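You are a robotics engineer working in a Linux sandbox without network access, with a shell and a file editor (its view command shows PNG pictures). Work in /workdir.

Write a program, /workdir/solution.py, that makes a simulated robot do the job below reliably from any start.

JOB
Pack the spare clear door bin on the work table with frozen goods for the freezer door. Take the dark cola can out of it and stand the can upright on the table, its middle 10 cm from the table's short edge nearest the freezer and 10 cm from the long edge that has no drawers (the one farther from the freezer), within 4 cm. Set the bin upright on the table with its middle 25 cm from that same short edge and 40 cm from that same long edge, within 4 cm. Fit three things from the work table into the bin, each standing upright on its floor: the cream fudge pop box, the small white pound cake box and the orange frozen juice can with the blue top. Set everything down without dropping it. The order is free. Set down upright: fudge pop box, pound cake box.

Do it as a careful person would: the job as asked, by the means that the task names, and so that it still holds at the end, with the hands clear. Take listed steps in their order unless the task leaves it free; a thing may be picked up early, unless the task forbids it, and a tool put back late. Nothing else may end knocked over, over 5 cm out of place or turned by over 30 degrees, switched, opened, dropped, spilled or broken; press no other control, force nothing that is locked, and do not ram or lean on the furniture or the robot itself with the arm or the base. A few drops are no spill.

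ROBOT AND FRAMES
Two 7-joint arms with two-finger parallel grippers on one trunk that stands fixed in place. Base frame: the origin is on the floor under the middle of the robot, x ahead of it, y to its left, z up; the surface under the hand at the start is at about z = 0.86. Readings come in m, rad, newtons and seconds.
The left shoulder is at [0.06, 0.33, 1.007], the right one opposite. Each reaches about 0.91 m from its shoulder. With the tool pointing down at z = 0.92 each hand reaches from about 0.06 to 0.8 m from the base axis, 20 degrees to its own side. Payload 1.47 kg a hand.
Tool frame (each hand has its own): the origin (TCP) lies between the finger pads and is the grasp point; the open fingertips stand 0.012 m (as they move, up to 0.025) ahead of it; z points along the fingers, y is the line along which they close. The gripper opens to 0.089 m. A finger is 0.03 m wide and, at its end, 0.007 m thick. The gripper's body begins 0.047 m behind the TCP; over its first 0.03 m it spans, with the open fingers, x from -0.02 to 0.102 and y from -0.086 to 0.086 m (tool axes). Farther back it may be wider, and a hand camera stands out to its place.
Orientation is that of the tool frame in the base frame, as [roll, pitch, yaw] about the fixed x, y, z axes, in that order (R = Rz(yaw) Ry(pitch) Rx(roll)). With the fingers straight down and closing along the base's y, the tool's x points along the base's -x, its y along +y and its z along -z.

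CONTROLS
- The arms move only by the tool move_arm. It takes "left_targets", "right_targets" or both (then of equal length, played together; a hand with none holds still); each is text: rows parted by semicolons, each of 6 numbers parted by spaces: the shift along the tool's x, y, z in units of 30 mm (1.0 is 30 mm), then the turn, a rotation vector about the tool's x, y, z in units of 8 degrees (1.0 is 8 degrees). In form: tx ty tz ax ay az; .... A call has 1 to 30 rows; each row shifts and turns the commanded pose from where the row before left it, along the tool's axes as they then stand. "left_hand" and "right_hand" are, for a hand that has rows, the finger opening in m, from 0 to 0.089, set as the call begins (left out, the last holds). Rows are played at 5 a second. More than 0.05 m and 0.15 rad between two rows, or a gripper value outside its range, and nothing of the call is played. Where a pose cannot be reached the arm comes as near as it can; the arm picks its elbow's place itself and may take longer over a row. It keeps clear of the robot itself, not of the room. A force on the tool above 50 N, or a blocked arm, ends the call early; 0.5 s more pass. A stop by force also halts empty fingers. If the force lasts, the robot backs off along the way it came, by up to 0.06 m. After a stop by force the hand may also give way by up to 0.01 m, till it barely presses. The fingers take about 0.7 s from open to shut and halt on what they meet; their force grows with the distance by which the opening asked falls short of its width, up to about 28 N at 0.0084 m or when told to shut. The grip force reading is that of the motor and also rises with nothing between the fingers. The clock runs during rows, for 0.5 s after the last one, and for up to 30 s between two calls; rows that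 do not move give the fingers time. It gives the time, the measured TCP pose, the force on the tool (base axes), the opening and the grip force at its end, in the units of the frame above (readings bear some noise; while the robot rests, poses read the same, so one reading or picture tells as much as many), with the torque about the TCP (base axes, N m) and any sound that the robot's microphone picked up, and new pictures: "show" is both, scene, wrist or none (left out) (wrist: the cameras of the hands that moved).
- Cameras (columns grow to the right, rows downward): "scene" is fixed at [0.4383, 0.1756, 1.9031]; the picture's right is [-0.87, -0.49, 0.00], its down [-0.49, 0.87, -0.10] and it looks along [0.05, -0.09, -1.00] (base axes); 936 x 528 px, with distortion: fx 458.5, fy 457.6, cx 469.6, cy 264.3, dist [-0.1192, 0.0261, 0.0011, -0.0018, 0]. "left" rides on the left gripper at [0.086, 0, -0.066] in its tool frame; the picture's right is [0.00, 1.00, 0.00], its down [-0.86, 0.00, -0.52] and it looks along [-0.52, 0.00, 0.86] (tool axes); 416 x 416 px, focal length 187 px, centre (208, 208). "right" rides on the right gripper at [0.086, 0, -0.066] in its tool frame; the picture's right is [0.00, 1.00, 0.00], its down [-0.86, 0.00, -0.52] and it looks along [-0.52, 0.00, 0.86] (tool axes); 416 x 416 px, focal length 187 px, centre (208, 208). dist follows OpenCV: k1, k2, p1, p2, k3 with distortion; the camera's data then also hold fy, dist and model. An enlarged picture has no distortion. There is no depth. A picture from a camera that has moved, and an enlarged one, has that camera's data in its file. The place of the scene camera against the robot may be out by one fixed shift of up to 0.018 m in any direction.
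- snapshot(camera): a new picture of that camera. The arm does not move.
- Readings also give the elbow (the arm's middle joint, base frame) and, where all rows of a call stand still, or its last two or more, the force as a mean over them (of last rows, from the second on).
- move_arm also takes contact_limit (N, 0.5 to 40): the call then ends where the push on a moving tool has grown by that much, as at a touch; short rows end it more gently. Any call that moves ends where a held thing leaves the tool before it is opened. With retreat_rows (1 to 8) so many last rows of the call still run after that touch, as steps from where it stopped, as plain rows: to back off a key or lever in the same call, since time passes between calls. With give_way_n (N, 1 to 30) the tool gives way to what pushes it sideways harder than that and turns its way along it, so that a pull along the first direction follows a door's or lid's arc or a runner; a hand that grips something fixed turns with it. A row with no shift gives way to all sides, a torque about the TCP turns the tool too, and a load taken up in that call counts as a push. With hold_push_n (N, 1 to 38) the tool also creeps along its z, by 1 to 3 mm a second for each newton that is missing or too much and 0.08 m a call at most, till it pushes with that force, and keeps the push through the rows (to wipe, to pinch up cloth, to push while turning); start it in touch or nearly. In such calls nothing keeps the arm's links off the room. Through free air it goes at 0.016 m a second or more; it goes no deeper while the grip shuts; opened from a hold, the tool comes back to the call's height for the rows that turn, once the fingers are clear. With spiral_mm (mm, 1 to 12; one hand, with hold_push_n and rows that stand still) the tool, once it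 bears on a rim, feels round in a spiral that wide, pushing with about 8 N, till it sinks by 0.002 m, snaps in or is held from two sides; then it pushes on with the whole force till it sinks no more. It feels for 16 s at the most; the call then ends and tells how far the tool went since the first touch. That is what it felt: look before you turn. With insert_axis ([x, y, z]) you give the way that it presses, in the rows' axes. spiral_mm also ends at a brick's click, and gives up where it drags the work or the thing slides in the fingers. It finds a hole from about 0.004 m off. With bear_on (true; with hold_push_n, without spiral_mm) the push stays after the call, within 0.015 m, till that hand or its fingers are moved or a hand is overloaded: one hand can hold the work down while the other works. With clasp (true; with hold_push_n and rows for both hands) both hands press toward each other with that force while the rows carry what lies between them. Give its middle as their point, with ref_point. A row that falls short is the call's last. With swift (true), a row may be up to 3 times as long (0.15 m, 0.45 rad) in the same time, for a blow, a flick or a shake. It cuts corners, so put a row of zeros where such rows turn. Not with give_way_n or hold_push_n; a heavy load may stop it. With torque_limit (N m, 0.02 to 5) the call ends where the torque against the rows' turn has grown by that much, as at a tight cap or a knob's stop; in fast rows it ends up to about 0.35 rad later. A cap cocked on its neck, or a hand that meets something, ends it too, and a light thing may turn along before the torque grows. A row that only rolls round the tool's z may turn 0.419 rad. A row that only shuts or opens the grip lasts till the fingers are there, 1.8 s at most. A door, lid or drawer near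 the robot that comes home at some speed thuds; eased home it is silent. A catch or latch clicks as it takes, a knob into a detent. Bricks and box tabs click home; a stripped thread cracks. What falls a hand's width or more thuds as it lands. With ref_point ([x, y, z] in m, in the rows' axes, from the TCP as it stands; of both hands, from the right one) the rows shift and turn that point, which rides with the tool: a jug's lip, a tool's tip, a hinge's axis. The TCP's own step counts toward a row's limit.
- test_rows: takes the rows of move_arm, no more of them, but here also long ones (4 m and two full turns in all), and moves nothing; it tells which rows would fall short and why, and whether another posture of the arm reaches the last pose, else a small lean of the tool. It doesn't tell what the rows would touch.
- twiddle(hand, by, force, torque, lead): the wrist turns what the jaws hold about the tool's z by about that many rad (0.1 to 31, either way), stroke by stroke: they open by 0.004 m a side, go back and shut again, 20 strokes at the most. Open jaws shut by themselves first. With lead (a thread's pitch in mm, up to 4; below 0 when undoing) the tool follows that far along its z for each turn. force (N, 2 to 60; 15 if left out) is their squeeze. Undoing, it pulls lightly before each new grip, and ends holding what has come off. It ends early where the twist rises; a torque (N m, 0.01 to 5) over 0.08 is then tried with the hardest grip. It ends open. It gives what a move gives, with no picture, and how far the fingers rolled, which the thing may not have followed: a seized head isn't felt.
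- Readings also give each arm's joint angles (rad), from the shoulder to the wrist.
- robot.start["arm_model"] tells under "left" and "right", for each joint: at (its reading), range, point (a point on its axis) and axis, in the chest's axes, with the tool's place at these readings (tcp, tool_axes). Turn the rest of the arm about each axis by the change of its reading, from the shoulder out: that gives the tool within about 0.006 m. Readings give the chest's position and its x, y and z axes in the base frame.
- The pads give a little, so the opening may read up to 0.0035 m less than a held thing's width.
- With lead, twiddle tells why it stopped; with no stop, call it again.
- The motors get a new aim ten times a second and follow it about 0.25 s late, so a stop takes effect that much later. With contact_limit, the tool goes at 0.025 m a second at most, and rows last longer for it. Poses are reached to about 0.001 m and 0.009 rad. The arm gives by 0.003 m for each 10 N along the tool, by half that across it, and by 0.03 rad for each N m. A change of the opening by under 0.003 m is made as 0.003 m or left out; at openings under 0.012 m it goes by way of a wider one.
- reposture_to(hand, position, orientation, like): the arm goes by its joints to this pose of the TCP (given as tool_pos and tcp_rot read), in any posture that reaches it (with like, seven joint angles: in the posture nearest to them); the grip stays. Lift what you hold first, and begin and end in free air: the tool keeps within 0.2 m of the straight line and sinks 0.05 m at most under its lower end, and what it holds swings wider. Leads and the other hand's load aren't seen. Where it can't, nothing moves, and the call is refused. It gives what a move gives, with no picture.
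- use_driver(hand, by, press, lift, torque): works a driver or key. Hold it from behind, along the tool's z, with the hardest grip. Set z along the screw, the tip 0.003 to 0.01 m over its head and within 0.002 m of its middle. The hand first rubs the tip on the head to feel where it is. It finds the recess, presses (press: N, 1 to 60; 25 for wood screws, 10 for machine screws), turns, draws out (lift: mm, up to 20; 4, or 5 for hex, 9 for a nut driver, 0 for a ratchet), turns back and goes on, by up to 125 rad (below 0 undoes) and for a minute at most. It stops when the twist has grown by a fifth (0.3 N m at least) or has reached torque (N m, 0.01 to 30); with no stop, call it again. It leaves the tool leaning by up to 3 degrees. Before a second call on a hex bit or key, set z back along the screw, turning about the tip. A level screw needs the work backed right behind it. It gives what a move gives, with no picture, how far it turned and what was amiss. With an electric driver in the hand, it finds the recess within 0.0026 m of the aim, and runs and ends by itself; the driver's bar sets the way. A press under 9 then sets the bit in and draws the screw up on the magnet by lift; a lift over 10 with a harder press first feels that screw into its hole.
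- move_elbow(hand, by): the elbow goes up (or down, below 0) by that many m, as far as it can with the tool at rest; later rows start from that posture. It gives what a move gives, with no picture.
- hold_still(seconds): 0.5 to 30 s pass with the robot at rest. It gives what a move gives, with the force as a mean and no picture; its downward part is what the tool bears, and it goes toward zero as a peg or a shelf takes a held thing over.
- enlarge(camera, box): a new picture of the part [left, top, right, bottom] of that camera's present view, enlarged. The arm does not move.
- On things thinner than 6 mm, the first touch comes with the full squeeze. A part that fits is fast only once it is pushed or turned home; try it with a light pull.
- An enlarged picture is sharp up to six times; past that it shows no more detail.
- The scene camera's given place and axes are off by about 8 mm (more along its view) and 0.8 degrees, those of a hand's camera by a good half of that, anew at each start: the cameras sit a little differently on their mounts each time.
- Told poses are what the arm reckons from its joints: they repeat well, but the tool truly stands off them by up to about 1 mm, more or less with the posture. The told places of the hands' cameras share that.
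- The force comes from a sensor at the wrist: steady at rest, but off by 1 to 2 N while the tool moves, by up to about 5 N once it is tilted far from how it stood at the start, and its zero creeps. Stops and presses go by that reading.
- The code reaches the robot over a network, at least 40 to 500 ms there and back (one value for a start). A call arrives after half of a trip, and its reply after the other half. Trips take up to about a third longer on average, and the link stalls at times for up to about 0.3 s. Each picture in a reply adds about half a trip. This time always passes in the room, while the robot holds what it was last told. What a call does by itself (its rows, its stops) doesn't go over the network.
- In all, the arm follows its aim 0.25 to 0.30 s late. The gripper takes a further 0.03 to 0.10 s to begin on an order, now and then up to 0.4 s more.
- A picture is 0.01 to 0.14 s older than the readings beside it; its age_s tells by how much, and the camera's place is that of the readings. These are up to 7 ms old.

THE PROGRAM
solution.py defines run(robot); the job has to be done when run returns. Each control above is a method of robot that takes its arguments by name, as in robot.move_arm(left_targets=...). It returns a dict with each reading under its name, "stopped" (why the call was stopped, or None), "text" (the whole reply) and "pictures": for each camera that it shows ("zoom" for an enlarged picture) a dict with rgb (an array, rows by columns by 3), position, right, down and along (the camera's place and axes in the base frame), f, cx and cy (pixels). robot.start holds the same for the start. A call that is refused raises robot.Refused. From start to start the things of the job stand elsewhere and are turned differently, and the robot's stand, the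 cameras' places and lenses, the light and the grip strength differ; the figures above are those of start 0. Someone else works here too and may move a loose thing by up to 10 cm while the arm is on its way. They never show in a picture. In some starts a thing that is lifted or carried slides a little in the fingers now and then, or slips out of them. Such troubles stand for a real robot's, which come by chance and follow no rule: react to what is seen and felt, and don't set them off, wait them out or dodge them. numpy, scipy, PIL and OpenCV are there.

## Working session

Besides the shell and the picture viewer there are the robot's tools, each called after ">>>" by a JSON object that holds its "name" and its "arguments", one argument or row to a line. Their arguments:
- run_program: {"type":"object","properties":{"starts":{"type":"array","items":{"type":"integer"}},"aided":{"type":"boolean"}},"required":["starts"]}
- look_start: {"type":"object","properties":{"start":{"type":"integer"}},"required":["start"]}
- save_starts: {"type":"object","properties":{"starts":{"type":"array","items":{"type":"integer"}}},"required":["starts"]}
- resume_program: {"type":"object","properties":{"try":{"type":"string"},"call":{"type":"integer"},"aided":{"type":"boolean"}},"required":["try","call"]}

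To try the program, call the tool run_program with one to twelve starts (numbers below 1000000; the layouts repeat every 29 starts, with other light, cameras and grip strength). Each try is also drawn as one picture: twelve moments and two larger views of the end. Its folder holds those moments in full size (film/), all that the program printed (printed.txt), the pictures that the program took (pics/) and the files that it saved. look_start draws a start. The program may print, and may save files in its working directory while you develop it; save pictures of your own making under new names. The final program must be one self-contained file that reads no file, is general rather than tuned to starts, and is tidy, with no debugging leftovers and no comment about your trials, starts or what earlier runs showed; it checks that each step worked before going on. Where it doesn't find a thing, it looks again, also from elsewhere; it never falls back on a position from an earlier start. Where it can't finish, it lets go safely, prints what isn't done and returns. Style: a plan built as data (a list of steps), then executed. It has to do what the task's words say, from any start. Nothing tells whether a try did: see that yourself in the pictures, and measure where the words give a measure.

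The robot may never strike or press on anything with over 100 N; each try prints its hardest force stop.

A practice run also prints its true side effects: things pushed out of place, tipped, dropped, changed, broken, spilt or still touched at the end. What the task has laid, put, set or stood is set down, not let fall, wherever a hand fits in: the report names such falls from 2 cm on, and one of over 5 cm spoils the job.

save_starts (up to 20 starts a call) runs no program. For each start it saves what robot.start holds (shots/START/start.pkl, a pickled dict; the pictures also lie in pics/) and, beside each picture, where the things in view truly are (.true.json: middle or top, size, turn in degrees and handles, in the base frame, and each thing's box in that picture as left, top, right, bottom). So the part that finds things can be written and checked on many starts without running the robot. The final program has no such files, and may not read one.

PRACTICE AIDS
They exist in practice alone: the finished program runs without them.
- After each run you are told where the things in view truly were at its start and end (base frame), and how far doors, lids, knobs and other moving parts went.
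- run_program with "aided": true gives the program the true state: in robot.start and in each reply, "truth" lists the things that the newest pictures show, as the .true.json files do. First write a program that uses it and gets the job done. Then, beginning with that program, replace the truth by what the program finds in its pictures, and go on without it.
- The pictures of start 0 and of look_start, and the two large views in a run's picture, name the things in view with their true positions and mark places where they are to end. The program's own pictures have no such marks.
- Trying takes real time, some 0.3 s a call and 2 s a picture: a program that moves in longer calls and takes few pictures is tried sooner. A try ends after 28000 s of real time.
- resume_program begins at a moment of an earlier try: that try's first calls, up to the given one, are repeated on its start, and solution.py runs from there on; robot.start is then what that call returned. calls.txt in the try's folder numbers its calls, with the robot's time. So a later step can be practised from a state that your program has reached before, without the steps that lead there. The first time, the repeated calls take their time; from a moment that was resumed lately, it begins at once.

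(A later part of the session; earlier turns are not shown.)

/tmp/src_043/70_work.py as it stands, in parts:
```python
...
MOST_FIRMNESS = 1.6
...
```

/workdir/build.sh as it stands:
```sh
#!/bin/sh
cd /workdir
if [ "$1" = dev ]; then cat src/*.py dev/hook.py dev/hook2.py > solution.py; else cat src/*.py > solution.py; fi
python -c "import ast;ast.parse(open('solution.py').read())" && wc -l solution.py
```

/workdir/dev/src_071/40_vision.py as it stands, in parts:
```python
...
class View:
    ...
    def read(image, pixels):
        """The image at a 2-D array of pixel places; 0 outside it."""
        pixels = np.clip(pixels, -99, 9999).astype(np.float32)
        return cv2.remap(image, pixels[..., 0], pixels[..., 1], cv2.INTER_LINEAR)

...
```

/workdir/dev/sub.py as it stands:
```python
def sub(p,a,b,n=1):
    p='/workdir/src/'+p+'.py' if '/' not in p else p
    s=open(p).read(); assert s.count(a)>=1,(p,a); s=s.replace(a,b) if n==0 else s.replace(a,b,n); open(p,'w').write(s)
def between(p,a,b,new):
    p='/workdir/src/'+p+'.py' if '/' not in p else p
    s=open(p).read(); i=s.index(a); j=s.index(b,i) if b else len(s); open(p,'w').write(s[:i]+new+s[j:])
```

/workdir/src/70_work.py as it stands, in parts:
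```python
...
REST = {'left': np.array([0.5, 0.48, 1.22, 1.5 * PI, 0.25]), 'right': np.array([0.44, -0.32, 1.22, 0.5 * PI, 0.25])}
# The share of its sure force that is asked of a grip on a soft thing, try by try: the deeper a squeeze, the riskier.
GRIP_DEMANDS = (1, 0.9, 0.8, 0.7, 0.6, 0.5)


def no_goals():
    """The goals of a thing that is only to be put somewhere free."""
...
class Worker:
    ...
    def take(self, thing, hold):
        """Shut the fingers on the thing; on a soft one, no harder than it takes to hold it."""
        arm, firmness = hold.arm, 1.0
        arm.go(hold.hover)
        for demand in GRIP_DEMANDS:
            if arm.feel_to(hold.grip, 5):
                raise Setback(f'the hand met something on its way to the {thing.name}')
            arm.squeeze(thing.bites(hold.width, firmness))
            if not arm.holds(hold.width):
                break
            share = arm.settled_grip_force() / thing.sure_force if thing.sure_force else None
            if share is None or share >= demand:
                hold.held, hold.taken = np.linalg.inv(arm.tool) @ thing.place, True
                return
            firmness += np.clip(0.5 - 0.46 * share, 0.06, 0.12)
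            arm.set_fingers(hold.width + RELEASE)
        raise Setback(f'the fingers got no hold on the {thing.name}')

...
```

```bash
cd /workdir && python - <<'E'
exec(open('dev/sub.py').read())
sub('70_work',"firmness += np.clip(0.5 - 0.46 * share, 0.06, 0.12)","firmness = min(firmness + np.clip(0.5 - 0.46 * share, 0.06, 0.12), MOST_FIRMNESS)")
sub('70_work',"GRIP_DEMANDS = (1, 0.9, 0.8, 0.7, 0.6, 0.5)\n","GRIP_DEMANDS = (1, 0.9, 0.8, 0.7, 0.6, 0.5)\n# The deepest squeeze that a soft thing bears, relative to a gentle one.\nMOST_FIRMNESS = 1.2\n")
E
./build.sh dev; python -c "print([n for n in range(230,420) if n%29==4])"
```

```text
1915 solution.py
[236, 265, 294, 323, 352, 381, 410]
```

>>> {"name": "run_program", "arguments": {
  "starts": [62,149,236,265,294,323,352,381],
  "aided": true
}}

```text
start 62: the program ran to its end; ended at 578 s after 313 calls; force stops 0; side effects: cake broken; picture: runs/073_start62/film.png
truly, at the start (base frame, m): drink can middle [0.56, 0.034, 0.921], turned 90.0 degrees; work table top [0.9, 0.1, 0.86], turned 90.0 degrees; door bin middle [0.563, 0.034, 0.908], turned 90.0 degrees; fudge pop box middle [0.609, -0.192, 0.922], turned 27.0 degrees; spare door bin top [0.56, 0.034, 0.863], turned 90.0 degrees; pound cake box middle [0.697, 0.38, 0.897], turned 50.0 degrees; frozen juice can middle [0.547, 0.431, 0.915], turned 98.0 degrees
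truly, at the end (base frame, m): drink can middle [0.302, -0.201, 0.917], turned 90.0 degrees; work table top [0.9, 0.1, 0.86], turned 90.0 degrees; door bin middle [0.452, 0.101, 0.908], turned 90.0 degrees; fudge pop box middle [0.476, 0.108, 0.926], turned 91.0 degrees; spare door bin top [0.45, 0.101, 0.863], turned 90.0 degrees; pound cake box middle [0.418, 0.046, 0.926], turned -90.0 degrees; frozen juice can middle [0.417, 0.159, 0.919], turned 99.0 degrees
truly, parts that move: cloth drawer slides from 0 (shut) to 360 (open) mm: -0 at the start, -0 to -0 on the way, -0 at the end
Setback: no way was found to move the pound cake box

start 149: the program ran to its end; ended at 553 s after 358 calls; force stops 0; side effects: cake broken; picture: runs/073_start149/film.png
truly, at the start (base frame, m): drink can middle [0.56, 0.034, 0.921], turned 90.0 degrees; work table top [0.9, 0.1, 0.86], turned 90.0 degrees; door bin middle [0.563, 0.034, 0.908], turned 90.0 degrees; fudge pop box middle [0.609, -0.192, 0.922], turned 27.0 degrees; spare door bin top [0.56, 0.034, 0.863], turned 90.0 degrees; pound cake box middle [0.697, 0.38, 0.897], turned 50.0 degrees; frozen juice can middle [0.547, 0.431, 0.915], turned 98.0 degrees
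truly, at the end (base frame, m): drink can middle [0.301, -0.201, 0.917], turned 90.0 degrees; work table top [0.9, 0.1, 0.86], turned 90.0 degrees; door bin middle [0.452, 0.1, 0.908], turned 91.0 degrees; fudge pop box middle [0.479, 0.111, 0.926], turned 91.0 degrees; spare door bin top [0.449, 0.1, 0.863], turned 91.0 degrees; pound cake box middle [0.418, 0.046, 0.926], turned 90.0 degrees; frozen juice can middle [0.416, 0.156, 0.919], turned 98.0 degrees
truly, parts that move: cloth drawer slides from 0 (shut) to 360 (open) mm: -0 at the start, -0 to -0 on the way, -0 at the end

start 236: the program ran to its end; ended at 499 s after 284 calls; force stops 0; side effects: none; picture: runs/073_start236/film.png
truly, at the start (base frame, m): drink can middle [0.56, 0.034, 0.921], turned 90.0 degrees; work table top [0.9, 0.1, 0.86], turned 90.0 degrees; door bin middle [0.562, 0.034, 0.908], turned 90.0 degrees; fudge pop box middle [0.609, -0.192, 0.922], turned 27.0 degrees; spare door bin top [0.56, 0.034, 0.863], turned 90.0 degrees; pound cake box middle [0.697, 0.38, 0.897], turned 50.0 degrees; frozen juice can middle [0.547, 0.431, 0.915], turned 98.0 degrees
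truly, at the end (base frame, m): drink can middle [0.3, -0.198, 0.917], turned 91.0 degrees; work table top [0.9, 0.1, 0.86], turned 90.0 degrees; door bin middle [0.453, 0.103, 0.908], turned 90.0 degrees; fudge pop box middle [0.481, 0.11, 0.926], turned 90.0 degrees; spare door bin top [0.451, 0.103, 0.863], turned 90.0 degrees; pound cake box middle [0.416, 0.049, 0.926], turned 90.0 degrees; frozen juice can middle [0.419, 0.16, 0.919], turned 97.0 degrees
truly, parts that move: cloth drawer slides from 0 (shut) to 360 (open) mm: -0 at the start, -0 to -0 on the way, -0 at the end

start 265: the program ran to its end; ended at 396 s after 242 calls; force stops 0; side effects: none; picture: runs/073_start265/film.png
truly, at the start (base frame, m): drink can middle [0.56, 0.034, 0.921], turned 90.0 degrees; work table top [0.9, 0.1, 0.86], turned 90.0 degrees; door bin middle [0.563, 0.034, 0.908], turned 90.0 degrees; fudge pop box middle [0.609, -0.192, 0.922], turned 27.0 degrees; spare door bin top [0.56, 0.034, 0.863], turned 90.0 degrees; pound cake box middle [0.697, 0.38, 0.897], turned 50.0 degrees; frozen juice can middle [0.547, 0.431, 0.915], turned 98.0 degrees
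truly, at the end (base frame, m): drink can middle [0.304, -0.199, 0.917], turned 90.0 degrees; work table top [0.9, 0.1, 0.86], turned 90.0 degrees; door bin middle [0.453, 0.1, 0.908], turned 90.0 degrees; fudge pop box middle [0.481, 0.105, 0.926], turned 90.0 degrees; spare door bin top [0.451, 0.1, 0.863], turned 90.0 degrees; pound cake box middle [0.416, 0.045, 0.926], turned 90.0 degrees; frozen juice can middle [0.419, 0.158, 0.919], turned 99.0 degrees
truly, parts that move: cloth drawer slides from 0 (shut) to 360 (open) mm: -0 at the start, -0 to -0 on the way, -0 at the end

start 294: the program ran to its end; ended at 425 s after 268 calls; force stops 0; side effects: none; picture: runs/073_start294/film.png
truly, at the start (base frame, m): drink can middle [0.56, 0.034, 0.921], turned 90.0 degrees; work table top [0.9, 0.1, 0.86], turned 90.0 degrees; door bin middle [0.562, 0.034, 0.908], turned 90.0 degrees; fudge pop box middle [0.609, -0.192, 0.922], turned 27.0 degrees; spare door bin top [0.56, 0.034, 0.863], turned 90.0 degrees; pound cake box middle [0.697, 0.38, 0.897], turned 50.0 degrees; frozen juice can middle [0.547, 0.431, 0.915], turned 98.0 degrees
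truly, at the end (base frame, m): drink can middle [0.305, -0.198, 0.917], turned 90.0 degrees; work table top [0.9, 0.1, 0.86], turned 90.0 degrees; door bin middle [0.45, 0.102, 0.908], turned 90.0 degrees; fudge pop box middle [0.477, 0.109, 0.926], turned 90.0 degrees; spare door bin top [0.448, 0.102, 0.863], turned 90.0 degrees; pound cake box middle [0.415, 0.047, 0.926], turned 90.0 degrees; frozen juice can middle [0.415, 0.158, 0.919], turned 99.0 degrees
truly, parts that move: cloth drawer slides from 0 (shut) to 360 (open) mm: -0 at the start, -0 to -0 on the way, -0 at the end

start 323: the program ran to its end; ended at 377 s after 241 calls; force stops 0; side effects: none; picture: runs/073_start323/film.png
truly, at the start (base frame, m): drink can middle [0.56, 0.034, 0.921], turned 90.0 degrees; work table top [0.9, 0.1, 0.86], turned 90.0 degrees; door bin middle [0.562, 0.034, 0.908], turned 90.0 degrees; fudge pop box middle [0.609, -0.192, 0.922], turned 27.0 degrees; spare door bin top [0.56, 0.034, 0.863], turned 90.0 degrees; pound cake box middle [0.697, 0.38, 0.897], turned 50.0 degrees; frozen juice can middle [0.547, 0.431, 0.915], turned 98.0 degrees; chicken bite box middle [0.84, -0.256, 0.995], turned 176.0 degrees; lid middle [0.92, -0.04, 1.07], turned 90.0 degrees
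truly, at the end (base frame, m): drink can middle [0.3, -0.199, 0.917], turned 90.0 degrees; work table top [0.9, 0.1, 0.86], turned 90.0 degrees; door bin middle [0.452, 0.102, 0.908], turned 90.0 degrees; fudge pop box middle [0.479, 0.109, 0.926], turned 90.0 degrees; spare door bin top [0.45, 0.102, 0.863], turned 90.0 degrees; pound cake box middle [0.416, 0.048, 0.926], turned 90.0 degrees; frozen juice can middle [0.417, 0.159, 0.919], turned 99.0 degrees
truly, parts that move: cloth drawer slides from 0 (shut) to 360 (open) mm: -0 at the start, -0 to -0 on the way, -0 at the end

start 352: the program ran to its end; ended at 464 s after 238 calls; force stops 0; side effects: none; picture: runs/073_start352/film.png
truly, at the start (base frame, m): drink can middle [0.56, 0.034, 0.921], turned 90.0 degrees; work table top [0.9, 0.1, 0.86], turned 90.0 degrees; door bin middle [0.562, 0.034, 0.908], turned 90.0 degrees; fudge pop box middle [0.609, -0.192, 0.922], turned 27.0 degrees; spare door bin top [0.56, 0.034, 0.863], turned 90.0 degrees; pound cake box middle [0.697, 0.38, 0.897], turned 50.0 degrees; frozen juice can middle [0.547, 0.431, 0.915], turned 98.0 degrees
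truly, at the end (base frame, m): drink can middle [0.301, -0.201, 0.917], turned 90.0 degrees; work table top [0.9, 0.1, 0.86], turned 90.0 degrees; door bin middle [0.453, 0.101, 0.908], turned 90.0 degrees; fudge pop box middle [0.477, 0.108, 0.926], turned 91.0 degrees; spare door bin top [0.451, 0.101, 0.863], turned 90.0 degrees; pound cake box middle [0.417, 0.047, 0.926], turned 90.0 degrees; frozen juice can middle [0.419, 0.158, 0.919], turned 99.0 degrees
truly, parts that move: cloth drawer slides from 0 (shut) to 360 (open) mm: -0 at the start, -0 to -0 on the way, -0 at the end

start 381: the program ran to its end; ended at 418 s after 265 calls; force stops 0; side effects: none; picture: runs/073_start381/film.png
truly, at the start (base frame, m): drink can middle [0.56, 0.034, 0.921], turned 90.0 degrees; work table top [0.9, 0.1, 0.86], turned 90.0 degrees; door bin middle [0.562, 0.034, 0.908], turned 90.0 degrees; fudge pop box middle [0.609, -0.192, 0.922], turned 27.0 degrees; spare door bin top [0.56, 0.034, 0.863], turned 90.0 degrees; pound cake box middle [0.697, 0.38, 0.897], turned 50.0 degrees; frozen juice can middle [0.547, 0.431, 0.915], turned 98.0 degrees
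truly, at the end (base frame, m): drink can middle [0.301, -0.202, 0.917], turned 91.0 degrees; work table top [0.9, 0.1, 0.86], turned 90.0 degrees; door bin middle [0.452, 0.1, 0.908], turned 91.0 degrees; fudge pop box middle [0.48, 0.102, 0.926], turned 91.0 degrees; spare door bin top [0.45, 0.1, 0.863], turned 91.0 degrees; pound cake box middle [0.418, 0.044, 0.926], turned 91.0 degrees; frozen juice can middle [0.418, 0.156, 0.919], turned 99.0 degrees
truly, parts that move: cloth drawer slides from 0 (shut) to 360 (open) mm: -0 at the start, -0 to -0 on the way, -0 at the end
```

```bash
cd /workdir; for s in 073_start62 073_start149; do echo == $s; sed -n '/PLAN pound/,/PLAN fudge/p' runs/$s/log.txt | grep -v -E ' top |locate|refit|squeezed| plan |touch' | sed 's/pound cake box//; s/move_arm stopped in//; s/(left hand).*//' | cut -c1-105 | awk '/FORCE/{printf "%s:%s@%s ",$1,$4,$6;next} /STOP/{printf "%s:K%s ",$1,$5;next} {print "\n"$0}'; done; echo; for d in runs/07[23]_start* runs/06[02]_start{149,62,33,91,120}; do [ -f $d/log.txt ] && grep -q 'tilt 90/90' $d/log.txt && echo "$d kicks $(sed -n '/PLAN pound/,/PLAN fudge/p' $d/log.txt | grep -c STOP) grips $(sed -n '/PLAN pound/,/PLAN fudge/p' $d/log.txt | grep -c FORCE)"; done
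```

```text
== 073_start62

110 217.6 PLAN  left [0.698, 0.38, 0.907, 3.426, 0.0] w 0.05 to [0.53, 0.35, 0.907, 3.534, 0.0] spot 0.3s
128:3.7@43.2 
132 252.1 load  slid [0.  0.2 0.4] 0 deg err [ 0.7  0.5 -0.1  0. ] tilt 90/90  0.92/44 w 0.0428 3.7N

142 266.2 PLAN  left [0.549, 0.357, 0.917, 3.534, 0.5] w 0.05 to [0.516, 0.364, 0.942, 2.356, -1.071] spo
152:K1 154:K1 162:1.6@43.2 168:1.7@43.2 174:K1 182:1.8@42.4 196:2.5@41.2 210:2.9@40.8 211:K5 
213 378.8 load  slid [2.2 0.  4. ] 4 deg err [ 0.3 -0.1  0.2  0. ] tilt 86/86  0.90/39 w 0.0408 3.1N

215 385.9    TRUTH  [0.53, 0.349, 0.919] -159.0 -> [0.536, 0.357, 0.933] -135.0 tilt 12

218 387.3 load  slid [-18.5   0.1  18.9] -15 deg err [-0.2 -0.1  1.   0. ] tilt 15/16  0.81/45 0.52/44 0.

218 387.3 SETBACK in choose no way was found to move the 

219 389.8    TRUTH  [0.534, 0.354, 0.93] -135.0 -> [0.521, 0.341, 0.922] -135.0 tilt 0

243 432.0 PLAN  left [0.52, 0.342, 0.957, 2.345, 0.0] w 0.075 to [0.416, 0.047, 0.96, 3.143, 0.0] GOAL 0.
262:4.6@64.0 
266 489.3 load  slid [-0.6  0.   0.2] 1 deg err [-2.2 -0.6 -0.2  0.1] tilt 1/0   w 0.0636 3.6N

276 507.7 PLAN fudge pop box right [0.609, -0.193, 0.957, 3.612, 0.0] w 0.05 to [0.48, 0.104, 0.96, 4.718
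== 073_start149

105 181.4 PLAN  left [0.697, 0.38, 0.907, 3.43, 0.0] w 0.05 to [0.53, 0.35, 0.907, 3.534, 0.0] spot 0.3s
115:K1 118:K1 125:1.5@43.5 131:1.7@43.5 137:K1 145:2.3@42.3 159:2.3@42.0 173:3.1@41.5 
177 281.3 load  slid [0.5 0.1 0.8] 0 deg err [-0.1  0.5  0.   0. ] tilt 90/90  0.91/45 w 0.0412 3.0N

187 292.7 PLAN  left [0.547, 0.359, 0.917, 3.533, 0.5] w 0.05 to [0.516, 0.364, 0.942, 2.356, -1.071] spo
197:K1 206:2.3@42.9 211:K1 213:K1 221:2.1@42.3 227:2.1@42.3 234:K1 242:2.2@42.3 249:K1 257:2.1@42.3 271:2.5@41.5 273:K17 
276 423.1 load  slid [-3.4 -0.3  4.6] 0 deg err [-1.1  0.8 -0.5  0. ] tilt 5/4  0.85/53 w 0.0412 2.8N

286 434.5 PLAN  left [0.532, 0.351, 0.957, 3.928, 0.0] w 0.075 to [0.416, 0.045, 0.96, 3.155, 0.0] GOAL 0
297:K1 306:3.3@65.3 
310 473.1 load  slid [ 0.1 -0.  -0.5] 0 deg err [-1.8 -1.6  0.7  0.7] tilt 0/0   w 0.0653 2.7N

320 489.0 PLAN fudge pop box right [0.609, -0.193, 0.957, 3.612, 0.0] w 0.05 to [0.479, 0.107, 0.96, 4.72

runs/072_start120 kicks 2 grips 4
runs/072_start149 kicks 10 grips 9
runs/072_start33 kicks 3 grips 6
runs/072_start62 kicks 6 grips 9
runs/072_start91 kicks 0 grips 4
runs/073_start149 kicks 10 grips 12
runs/073_start236 kicks 2 grips 6
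runs/073_start265 kicks 0 grips 3
runs/073_start294 kicks 1 grips 5
runs/073_start323 kicks 0 grips 3
runs/073_start352 kicks 0 grips 3
runs/073_start381 kicks 0 grips 5
runs/073_start62 kicks 4 grips 7
runs/060_start149 kicks 3 grips 7
runs/062_start149 kicks 8 grips 11
runs/060_start62 kicks 5 grips 11
runs/062_start62 kicks 3 grips 5
runs/060_start33 kicks 1 grips 4
runs/062_start33 kicks 4 grips 7
runs/060_start91 kicks 2 grips 8
runs/062_start91 kicks 1 grips 6
runs/060_start120 kicks 1 grips 2
runs/062_start120 kicks 3 grips 4
```

```bash
cd /workdir && printf 'def run(robot):\n    pass\n' > solution.py
```

```text
(no output)
```

>>> {"name": "resume_program", "arguments": {
  "try": "073_start62",
  "call": 210
}}

```text
start 62: the program ran to its end; ended at 377 s after 0 calls; force stops 0; side effects: cake broken; cake is still touched; picture: runs/074_start62/film.png
truly, at the start (base frame, m): drink can middle [0.56, 0.034, 0.921], turned 90.0 degrees; work table top [0.9, 0.1, 0.86], turned 90.0 degrees; door bin middle [0.563, 0.034, 0.908], turned 90.0 degrees; fudge pop box middle [0.609, -0.192, 0.922], turned 27.0 degrees; spare door bin top [0.56, 0.034, 0.863], turned 90.0 degrees; pound cake box middle [0.697, 0.38, 0.897], turned 50.0 degrees; frozen juice can middle [0.547, 0.431, 0.915], turned 98.0 degrees
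truly, at the end (base frame, m): drink can middle [0.302, -0.201, 0.917], turned 90.0 degrees; work table top [0.9, 0.1, 0.86], turned 90.0 degrees; door bin middle [0.452, 0.101, 0.908], turned 90.0 degrees; fudge pop box middle [0.609, -0.192, 0.922], turned 27.0 degrees; spare door bin top [0.45, 0.101, 0.863], turned 90.0 degrees; pound cake box middle [0.531, 0.349, 0.897], turned -161.0 degrees; frozen juice can middle [0.417, 0.159, 0.919], turned 99.0 degrees; ice cube tray middle [0.92, 0.12, 0.876], turned 180.0 degrees
```

>>> {"name": "resume_program", "arguments": {
  "try": "073_start149",
  "call": 227
}}

```text
start 149: the program ran to its end; ended at 355 s after 0 calls; force stops 0; side effects: cake is still touched; picture: runs/075_start149/film.png
truly, at the start (base frame, m): drink can middle [0.56, 0.034, 0.921], turned 90.0 degrees; work table top [0.9, 0.1, 0.86], turned 90.0 degrees; door bin middle [0.563, 0.034, 0.908], turned 90.0 degrees; fudge pop box middle [0.609, -0.192, 0.922], turned 27.0 degrees; spare door bin top [0.56, 0.034, 0.863], turned 90.0 degrees; pound cake box middle [0.697, 0.38, 0.897], turned 50.0 degrees; frozen juice can middle [0.547, 0.431, 0.915], turned 98.0 degrees
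truly, at the end (base frame, m): drink can middle [0.301, -0.201, 0.917], turned 90.0 degrees; work table top [0.9, 0.1, 0.86], turned 90.0 degrees; door bin middle [0.452, 0.1, 0.908], turned 91.0 degrees; fudge pop box middle [0.609, -0.192, 0.922], turned 27.0 degrees; spare door bin top [0.449, 0.1, 0.863], turned 91.0 degrees; pound cake box middle [0.53, 0.35, 0.897], turned 92.0 degrees; frozen juice can middle [0.416, 0.156, 0.919], turned 98.0 degrees; ice cube tray middle [0.92, 0.12, 0.876], turned 180.0 degrees
```

>>> {"name": "resume_program", "arguments": {
  "try": "073_start62",
  "call": 182
}}

```text
start 62: the program ran to its end; ended at 338 s after 0 calls; force stops 0; side effects: cake broken; cake is still touched; picture: runs/076_start62/film.png
truly, at the start (base frame, m): drink can middle [0.56, 0.034, 0.921], turned 90.0 degrees; work table top [0.9, 0.1, 0.86], turned 90.0 degrees; door bin middle [0.563, 0.034, 0.908], turned 90.0 degrees; fudge pop box middle [0.609, -0.192, 0.922], turned 27.0 degrees; spare door bin top [0.56, 0.034, 0.863], turned 90.0 degrees; pound cake box middle [0.697, 0.38, 0.897], turned 50.0 degrees; frozen juice can middle [0.547, 0.431, 0.915], turned 98.0 degrees
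truly, at the end (base frame, m): drink can middle [0.302, -0.201, 0.917], turned 90.0 degrees; work table top [0.9, 0.1, 0.86], turned 90.0 degrees; door bin middle [0.452, 0.101, 0.908], turned 90.0 degrees; fudge pop box middle [0.609, -0.192, 0.922], turned 27.0 degrees; spare door bin top [0.45, 0.101, 0.863], turned 90.0 degrees; pound cake box middle [0.531, 0.349, 0.897], turned -53.0 degrees; frozen juice can middle [0.417, 0.159, 0.919], turned 99.0 degrees; ice cube tray middle [0.92, 0.12, 0.876], turned 180.0 degrees
```

>>> {"name": "resume_program", "arguments": {
  "try": "073_start149",
  "call": 257
}}

```text
start 149: the program ran to its end; ended at 399 s after 0 calls; force stops 0; side effects: cake broken; cake is still touched; picture: runs/077_start149/film.png
truly, at the start (base frame, m): drink can middle [0.56, 0.034, 0.921], turned 90.0 degrees; work table top [0.9, 0.1, 0.86], turned 90.0 degrees; door bin middle [0.563, 0.034, 0.908], turned 90.0 degrees; fudge pop box middle [0.609, -0.192, 0.922], turned 27.0 degrees; spare door bin top [0.56, 0.034, 0.863], turned 90.0 degrees; pound cake box middle [0.697, 0.38, 0.897], turned 50.0 degrees; frozen juice can middle [0.547, 0.431, 0.915], turned 98.0 degrees
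truly, at the end (base frame, m): drink can middle [0.301, -0.201, 0.917], turned 90.0 degrees; work table top [0.9, 0.1, 0.86], turned 90.0 degrees; door bin middle [0.452, 0.1, 0.908], turned 91.0 degrees; fudge pop box middle [0.609, -0.192, 0.922], turned 27.0 degrees; spare door bin top [0.449, 0.1, 0.863], turned 91.0 degrees; pound cake box middle [0.53, 0.349, 0.897], turned 59.0 degrees; frozen juice can middle [0.416, 0.156, 0.919], turned 98.0 degrees; ice cube tray middle [0.92, 0.12, 0.876], turned 180.0 degrees
```

```bash
cd /workdir && ./build.sh dev; sed -n '147,211p' runs/073_start62/calls.txt | awk '{printf "%s %s %s | ",$1,$2,substr($4,1,4)}'; echo; sed -n '228,276p' runs/073_start149/calls.txt | awk '{printf "%s %s %s | ",$1,$2,substr($4,1,4)}'
```

```text
1915 solution.py
147 271.4 enla | 148 273.6 move | 149 278.0 move | 150 279.5 move | 151 281.2 move | 152 282.4 move | 153 287.2 hold | 154 288.9 move | 155 293.7 hold | 156 294.8 move | 157 296.4 hold | 158 298.0 hold | 159 299.6 hold | 160 301.2 hold | 161 302.8 hold | 162 304.4 hold | 163 306.0 hold | 164 307.6 hold | 165 309.3 hold | 166 310.9 hold | 167 312.5 hold | 168 314.1 hold | 169 315.4 move | 170 316.4 move | 171 317.7 move | 172 319.4 move | 173 320.4 move | 174 322.1 move | 175 326.9 hold | 176 328.0 move | 177 329.6 hold | 178 331.2 hold | 179 332.8 hold | 180 334.4 hold | 181 336.0 hold | 182 337.6 hold | 183 338.9 move | 184 340.0 move | 185 341.2 move | 186 342.3 move | 187 344.0 move | 188 345.6 move | 189 346.9 move | 190 348.0 move | 191 349.6 hold | 192 351.2 hold | 193 352.8 hold | 194 354.4 hold | 195 356.0 hold | 196 357.6 hold | 197 358.9 move | 198 360.0 move | 199 361.3 move | 200 362.3 move | 201 364.0 move | 202 365.1 move | 203 366.4 move | 204 367.4 move | 205 369.0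 hold | 206 370.6 hold | 207 372.2 hold | 208 373.9 hold | 209 375.5 hold | 210 377.1 hold | 211 378.8 move | 
228 355.9 move | 229 356.7 move | 230 357.7 move | 231 359.1 move | 232 360.5 move | 233 361.9 move | 234 363.4 move | 235 367.9 hold | 236 368.8 move | 237 370.1 hold | 238 371.5 hold | 239 372.9 hold | 240 374.3 hold | 241 375.6 hold | 242 377.0 hold | 243 378.0 move | 244 378.9 move | 245 379.9 move | 246 380.7 move | 247 382.1 move | 248 383.5 move | 249 385.0 move | 250 389.6 hold | 251 390.4 move | 252 391.8 hold | 253 393.2 hold | 254 394.5 hold | 255 395.9 hold | 256 397.3 hold | 257 398.6 hold | 258 399.7 move | 259 400.5 move | 260 401.5 move | 261 402.9 move | 262 404.3 move | 263 405.7 move | 264 406.6 move | 265 407.4 move | 266 408.8 hold | 267 410.1 hold | 268 411.5 hold | 269 412.9 hold | 270 414.2 hold | 271 415.6 hold | 272 417.4 move | 273 421.8 move | 274 423.1 move | 275 423.1 snap | 276 423.3 enla | 
```

```bash
cd /workdir && python - <<'E'
exec(open('dev/sub.py').read())
sub('70_work',"firmness = min(firmness + np.clip(0.5 - 0.46 * share, 0.06, 0.12), MOST_FIRMNESS)","firmness = min(firmness + 0.53 - 0.47 * share, MOST_FIRMNESS)")
sub('70_work',"GRIP_DEMANDS = (1, 0.9, 0.8, 0.7, 0.6, 0.5)","GRIP_DEMANDS = (0.95, 0.75, 0.6, 0.5)")
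sub('70_work',"try by try: the deeper a squeeze, the riskier.","try by try: every squeeze may dent it.")
E
./build.sh dev; grep -n -A3 'share of its sure' src/70_work.py
```

```text
1915 solution.py
13:# The share of its sure force that is asked of a grip on a soft thing, try by try: every squeeze may dent it.
14-GRIP_DEMANDS = (0.95, 0.75, 0.6, 0.5)
15-# The deepest squeeze that a soft thing bears, relative to a gentle one.
16-MOST_FIRMNESS = 1.2
```

>>> {"name": "run_program", "arguments": {
  "starts": [62,149,33,236,410,439],
  "aided": true
}}

```text
start 62: the program ran to its end; ended at 516 s after 281 calls; force stops 0; side effects: none; picture: runs/078_start62/film.png
truly, at the start (base frame, m): drink can middle [0.56, 0.034, 0.921], turned 90.0 degrees; work table top [0.9, 0.1, 0.86], turned 90.0 degrees; door bin middle [0.563, 0.034, 0.908], turned 90.0 degrees; fudge pop box middle [0.609, -0.192, 0.922], turned 27.0 degrees; spare door bin top [0.56, 0.034, 0.863], turned 90.0 degrees; pound cake box middle [0.697, 0.38, 0.897], turned 50.0 degrees; frozen juice can middle [0.547, 0.431, 0.915], turned 98.0 degrees
truly, at the end (base frame, m): drink can middle [0.301, -0.201, 0.917], turned 89.0 degrees; work table top [0.9, 0.1, 0.86], turned 90.0 degrees; door bin middle [0.454, 0.1, 0.908], turned 91.0 degrees; fudge pop box middle [0.479, 0.106, 0.926], turned 91.0 degrees; spare door bin top [0.451, 0.1, 0.863], turned 91.0 degrees; pound cake box middle [0.42, 0.045, 0.926], turned 90.0 degrees; frozen juice can middle [0.419, 0.157, 0.919], turned 97.0 degrees
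truly, parts that move: cloth drawer slides from 0 (shut) to 360 (open) mm: -0 at the start, -0 to -0 on the way, -0 at the end

start 149: the program ran to its end; ended at 496 s after 304 calls; force stops 0; side effects: none; picture: runs/078_start149/film.png
truly, at the start (base frame, m): drink can middle [0.56, 0.034, 0.921], turned 90.0 degrees; work table top [0.9, 0.1, 0.86], turned 90.0 degrees; door bin middle [0.563, 0.034, 0.908], turned 90.0 degrees; fudge pop box middle [0.609, -0.192, 0.922], turned 27.0 degrees; spare door bin top [0.56, 0.034, 0.863], turned 90.0 degrees; pound cake box middle [0.697, 0.38, 0.897], turned 50.0 degrees; frozen juice can middle [0.547, 0.431, 0.915], turned 98.0 degrees
truly, at the end (base frame, m): drink can middle [0.301, -0.201, 0.917], turned 90.0 degrees; work table top [0.9, 0.1, 0.86], turned 90.0 degrees; door bin middle [0.45, 0.1, 0.908], turned 90.0 degrees; fudge pop box middle [0.476, 0.107, 0.926], turned 90.0 degrees; spare door bin top [0.448, 0.1, 0.863], turned 90.0 degrees; pound cake box middle [0.416, 0.046, 0.926], turned 90.0 degrees; frozen juice can middle [0.416, 0.156, 0.919], turned 99.0 degrees
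truly, parts that move: cloth drawer slides from 0 (shut) to 360 (open) mm: -0 at the start, -0 to -0 on the way, -0 at the end
Setback: no way was found to move the pound cake box

start 33: the program ran to its end; ended at 434 s after 242 calls; force stops 0; side effects: none; picture: runs/078_start33/film.png
truly, at the start (base frame, m): drink can middle [0.56, 0.034, 0.921], turned 90.0 degrees; work table top [0.9, 0.1, 0.86], turned 90.0 degrees; door bin middle [0.563, 0.034, 0.908], turned 90.0 degrees; fudge pop box middle [0.609, -0.192, 0.922], turned 27.0 degrees; spare door bin top [0.56, 0.034, 0.863], turned 90.0 degrees; pound cake box middle [0.697, 0.38, 0.897], turned 50.0 degrees; frozen juice can middle [0.547, 0.431, 0.915], turned 98.0 degrees
truly, at the end (base frame, m): drink can middle [0.302, -0.201, 0.917], turned 90.0 degrees; work table top [0.9, 0.1, 0.86], turned 90.0 degrees; door bin middle [0.453, 0.1, 0.908], turned 90.0 degrees; fudge pop box middle [0.48, 0.106, 0.926], turned 90.0 degrees; spare door bin top [0.45, 0.1, 0.863], turned 90.0 degrees; pound cake box middle [0.415, 0.047, 0.926], turned 89.0 degrees; frozen juice can middle [0.419, 0.156, 0.919], turned 98.0 degrees
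truly, parts that move: cloth drawer slides from 0 (shut) to 360 (open) mm: -0 at the start, -0 to -0 on the way, -0 at the end

start 236: the program ran to its end; ended at 467 s after 261 calls; force stops 0; side effects: none; picture: runs/078_start236/film.png
truly, at the start (base frame, m): drink can middle [0.56, 0.034, 0.921], turned 90.0 degrees; work table top [0.9, 0.1, 0.86], turned 90.0 degrees; door bin middle [0.562, 0.034, 0.908], turned 90.0 degrees; fudge pop box middle [0.609, -0.192, 0.922], turned 27.0 degrees; spare door bin top [0.56, 0.034, 0.863], turned 90.0 degrees; pound cake box middle [0.697, 0.38, 0.897], turned 50.0 degrees; frozen juice can middle [0.547, 0.431, 0.915], turned 98.0 degrees
truly, at the end (base frame, m): drink can middle [0.302, -0.199, 0.917], turned 91.0 degrees; work table top [0.9, 0.1, 0.86], turned 90.0 degrees; door bin middle [0.456, 0.102, 0.908], turned 90.0 degrees; fudge pop box middle [0.485, 0.109, 0.926], turned 90.0 degrees; spare door bin top [0.454, 0.102, 0.863], turned 90.0 degrees; pound cake box middle [0.421, 0.048, 0.926], turned 91.0 degrees; frozen juice can middle [0.422, 0.16, 0.919], turned 98.0 degrees
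truly, parts that move: cloth drawer slides from 0 (shut) to 360 (open) mm: -0 at the start, -0 to -0 on the way, -0 at the end

start 410: the program ran to its end; ended at 474 s after 267 calls; force stops 0; side effects: none; picture: runs/078_start410/film.png
truly, at the start (base frame, m): drink can middle [0.56, 0.034, 0.921], turned 90.0 degrees; work table top [0.9, 0.1, 0.86], turned 90.0 degrees; door bin middle [0.562, 0.034, 0.908], turned 90.0 degrees; fudge pop box middle [0.609, -0.192, 0.922], turned 27.0 degrees; spare door bin top [0.56, 0.034, 0.863], turned 90.0 degrees; pound cake box middle [0.697, 0.38, 0.897], turned 50.0 degrees; frozen juice can middle [0.547, 0.431, 0.915], turned 98.0 degrees
truly, at the end (base frame, m): drink can middle [0.304, -0.199, 0.917], turned 89.0 degrees; work table top [0.9, 0.1, 0.86], turned 90.0 degrees; door bin middle [0.456, 0.1, 0.908], turned 90.0 degrees; fudge pop box middle [0.48, 0.104, 0.926], turned 91.0 degrees; spare door bin top [0.453, 0.1, 0.863], turned 90.0 degrees; pound cake box middle [0.42, 0.045, 0.926], turned 90.0 degrees; frozen juice can middle [0.422, 0.157, 0.919], turned 98.0 degrees
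truly, parts that move: cloth drawer slides from 0 (shut) to 360 (open) mm: -0 at the start, -0 to -0 on the way, -0 at the end

start 439: the program ran to its end; ended at 455 s after 242 calls; force stops 0; side effects: none; picture: runs/078_start439/film.png
truly, at the start (base frame, m): drink can middle [0.56, 0.034, 0.921], turned 90.0 degrees; work table top [0.9, 0.1, 0.86], turned 90.0 degrees; door bin middle [0.563, 0.034, 0.908], turned 90.0 degrees; fudge pop box middle [0.609, -0.192, 0.922], turned 27.0 degrees; spare door bin top [0.56, 0.034, 0.863], turned 90.0 degrees; pound cake box middle [0.697, 0.38, 0.897], turned 50.0 degrees; frozen juice can middle [0.547, 0.431, 0.915], turned 98.0 degrees
truly, at the end (base frame, m): drink can middle [0.301, -0.198, 0.917], turned 91.0 degrees; work table top [0.9, 0.1, 0.86], turned 90.0 degrees; door bin middle [0.45, 0.099, 0.908], turned 90.0 degrees; fudge pop box middle [0.476, 0.109, 0.926], turned 90.0 degrees; spare door bin top [0.448, 0.099, 0.863], turned 90.0 degrees; pound cake box middle [0.414, 0.045, 0.926], turned 90.0 degrees; frozen juice can middle [0.416, 0.157, 0.919], turned 101.0 degrees
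truly, parts that move: cloth drawer slides from 0 (shut) to 360 (open) mm: -0 at the start, -0 to -0 on the way, -0 at the end
```

```bash
cd /workdir; grep -H 'load pound' runs/078_*/log.txt | grep -v -E 'slid \[ *-?[01]\.[0-9]* +-?0\.[0-9]* +-?[01]\.[0-9]* *\]' | sed 's/runs.078_//; s/.log.txt//; s/pound cake box//' | cut -c1-130; grep -B3 -A4 SETBACK runs/078_start149/log.txt | cut -c1-130; awk 'length>120' src/*.py; ./build.sh; cp solution.py dev/solution_079.py; rm -rf dev/src_079; cp -r src dev/src_079; tail -12 solution.py
```

```text
start149:192 306.4 load  slid [-13.2   0.    9.7] -11 deg err [-3.9  3.5  3.3  0. ] tilt 11/8  0.30/53 0.29/41 0.29/38 0.27/41 w 0
start236:160 290.1 load  slid [-4.3  0.1  3. ] -0 deg err [-0.7  0.7 -0.5  0. ] tilt 1/1  0.90/54 w 0.0432 3.6N
start236:209 366.8 load  slid [-0.8 -0.2  4.6] 0 deg err [-0.2 -1.2 -0.2  0.3] tilt 0/0   w 0.0634 3.4N
start33:160 293.1 load  slid [-2.1  0.   2. ] 0 deg err [ 0.7 -0.4 -1.8 -0.1] tilt 0/0  0.85/46 w 0.0427 3.8N
start410:187 335.8 load  slid [-3.  -0.   2.8] 0 deg err [-0.4 -0.5 -0.4  0. ] tilt 1/1  0.87/54 w 0.0428 3.2N
start410:220 386.7 load  slid [-0.2 -0.   2.5] 0 deg err [-0.4 -0.2 -0.5  0. ] tilt 0/0   w 0.0652 2.6N
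187 299.4    FORCE 2.4 at 42.9
187 299.4 plan pound cake box left [0.549, 0.358, 0.917, 3.529, 0.501] w 0.05 to [0.516, 0.364, 0.942, 2.356, -1.07] spot 0.1s
192 306.4 load pound cake box slid [-13.2   0.    9.7] -11 deg err [-3.9  3.5  3.3  0. ] tilt 11/8  0.30/53 0.29/41 0.29/38 0.27/4
192 306.4 SETBACK in choose no way was found to move the pound cake box
193 308.3    TRUTH pound cake box [0.536, 0.345, 0.928] 135.0 -> [0.529, 0.352, 0.922] 135.0 tilt 0
197 311.3 refit pound cake box True err [0.7 2.1 0.5 1.4] tilt 0/0 0.75/56
218 350.1 locate door bin True err [-0.9 -0.1  0.   0. ] tilt 0/0 0.59/517 0.59/517 0.58/517 0.58/516 4.4s
218 350.1 locate frozen juice can True err [-0.5  0.1 -0.5  0. ] tilt 0/0 0.77/285 0.76/283 0.24/188 0.23/304 2.6s
1827 solution.py
                return


def run(robot):
    worker = Worker(robot)
    execute(worker)
    if worker.bench.charted:
        for arm in worker.arms:
            with suppress(Setback, robot.Refused):
                worker.rest(arm)
    for step in steps_left(worker.bench):
        print(f'Not done: {step.wording.format(worker.bench.things[step.key].name)}')
```

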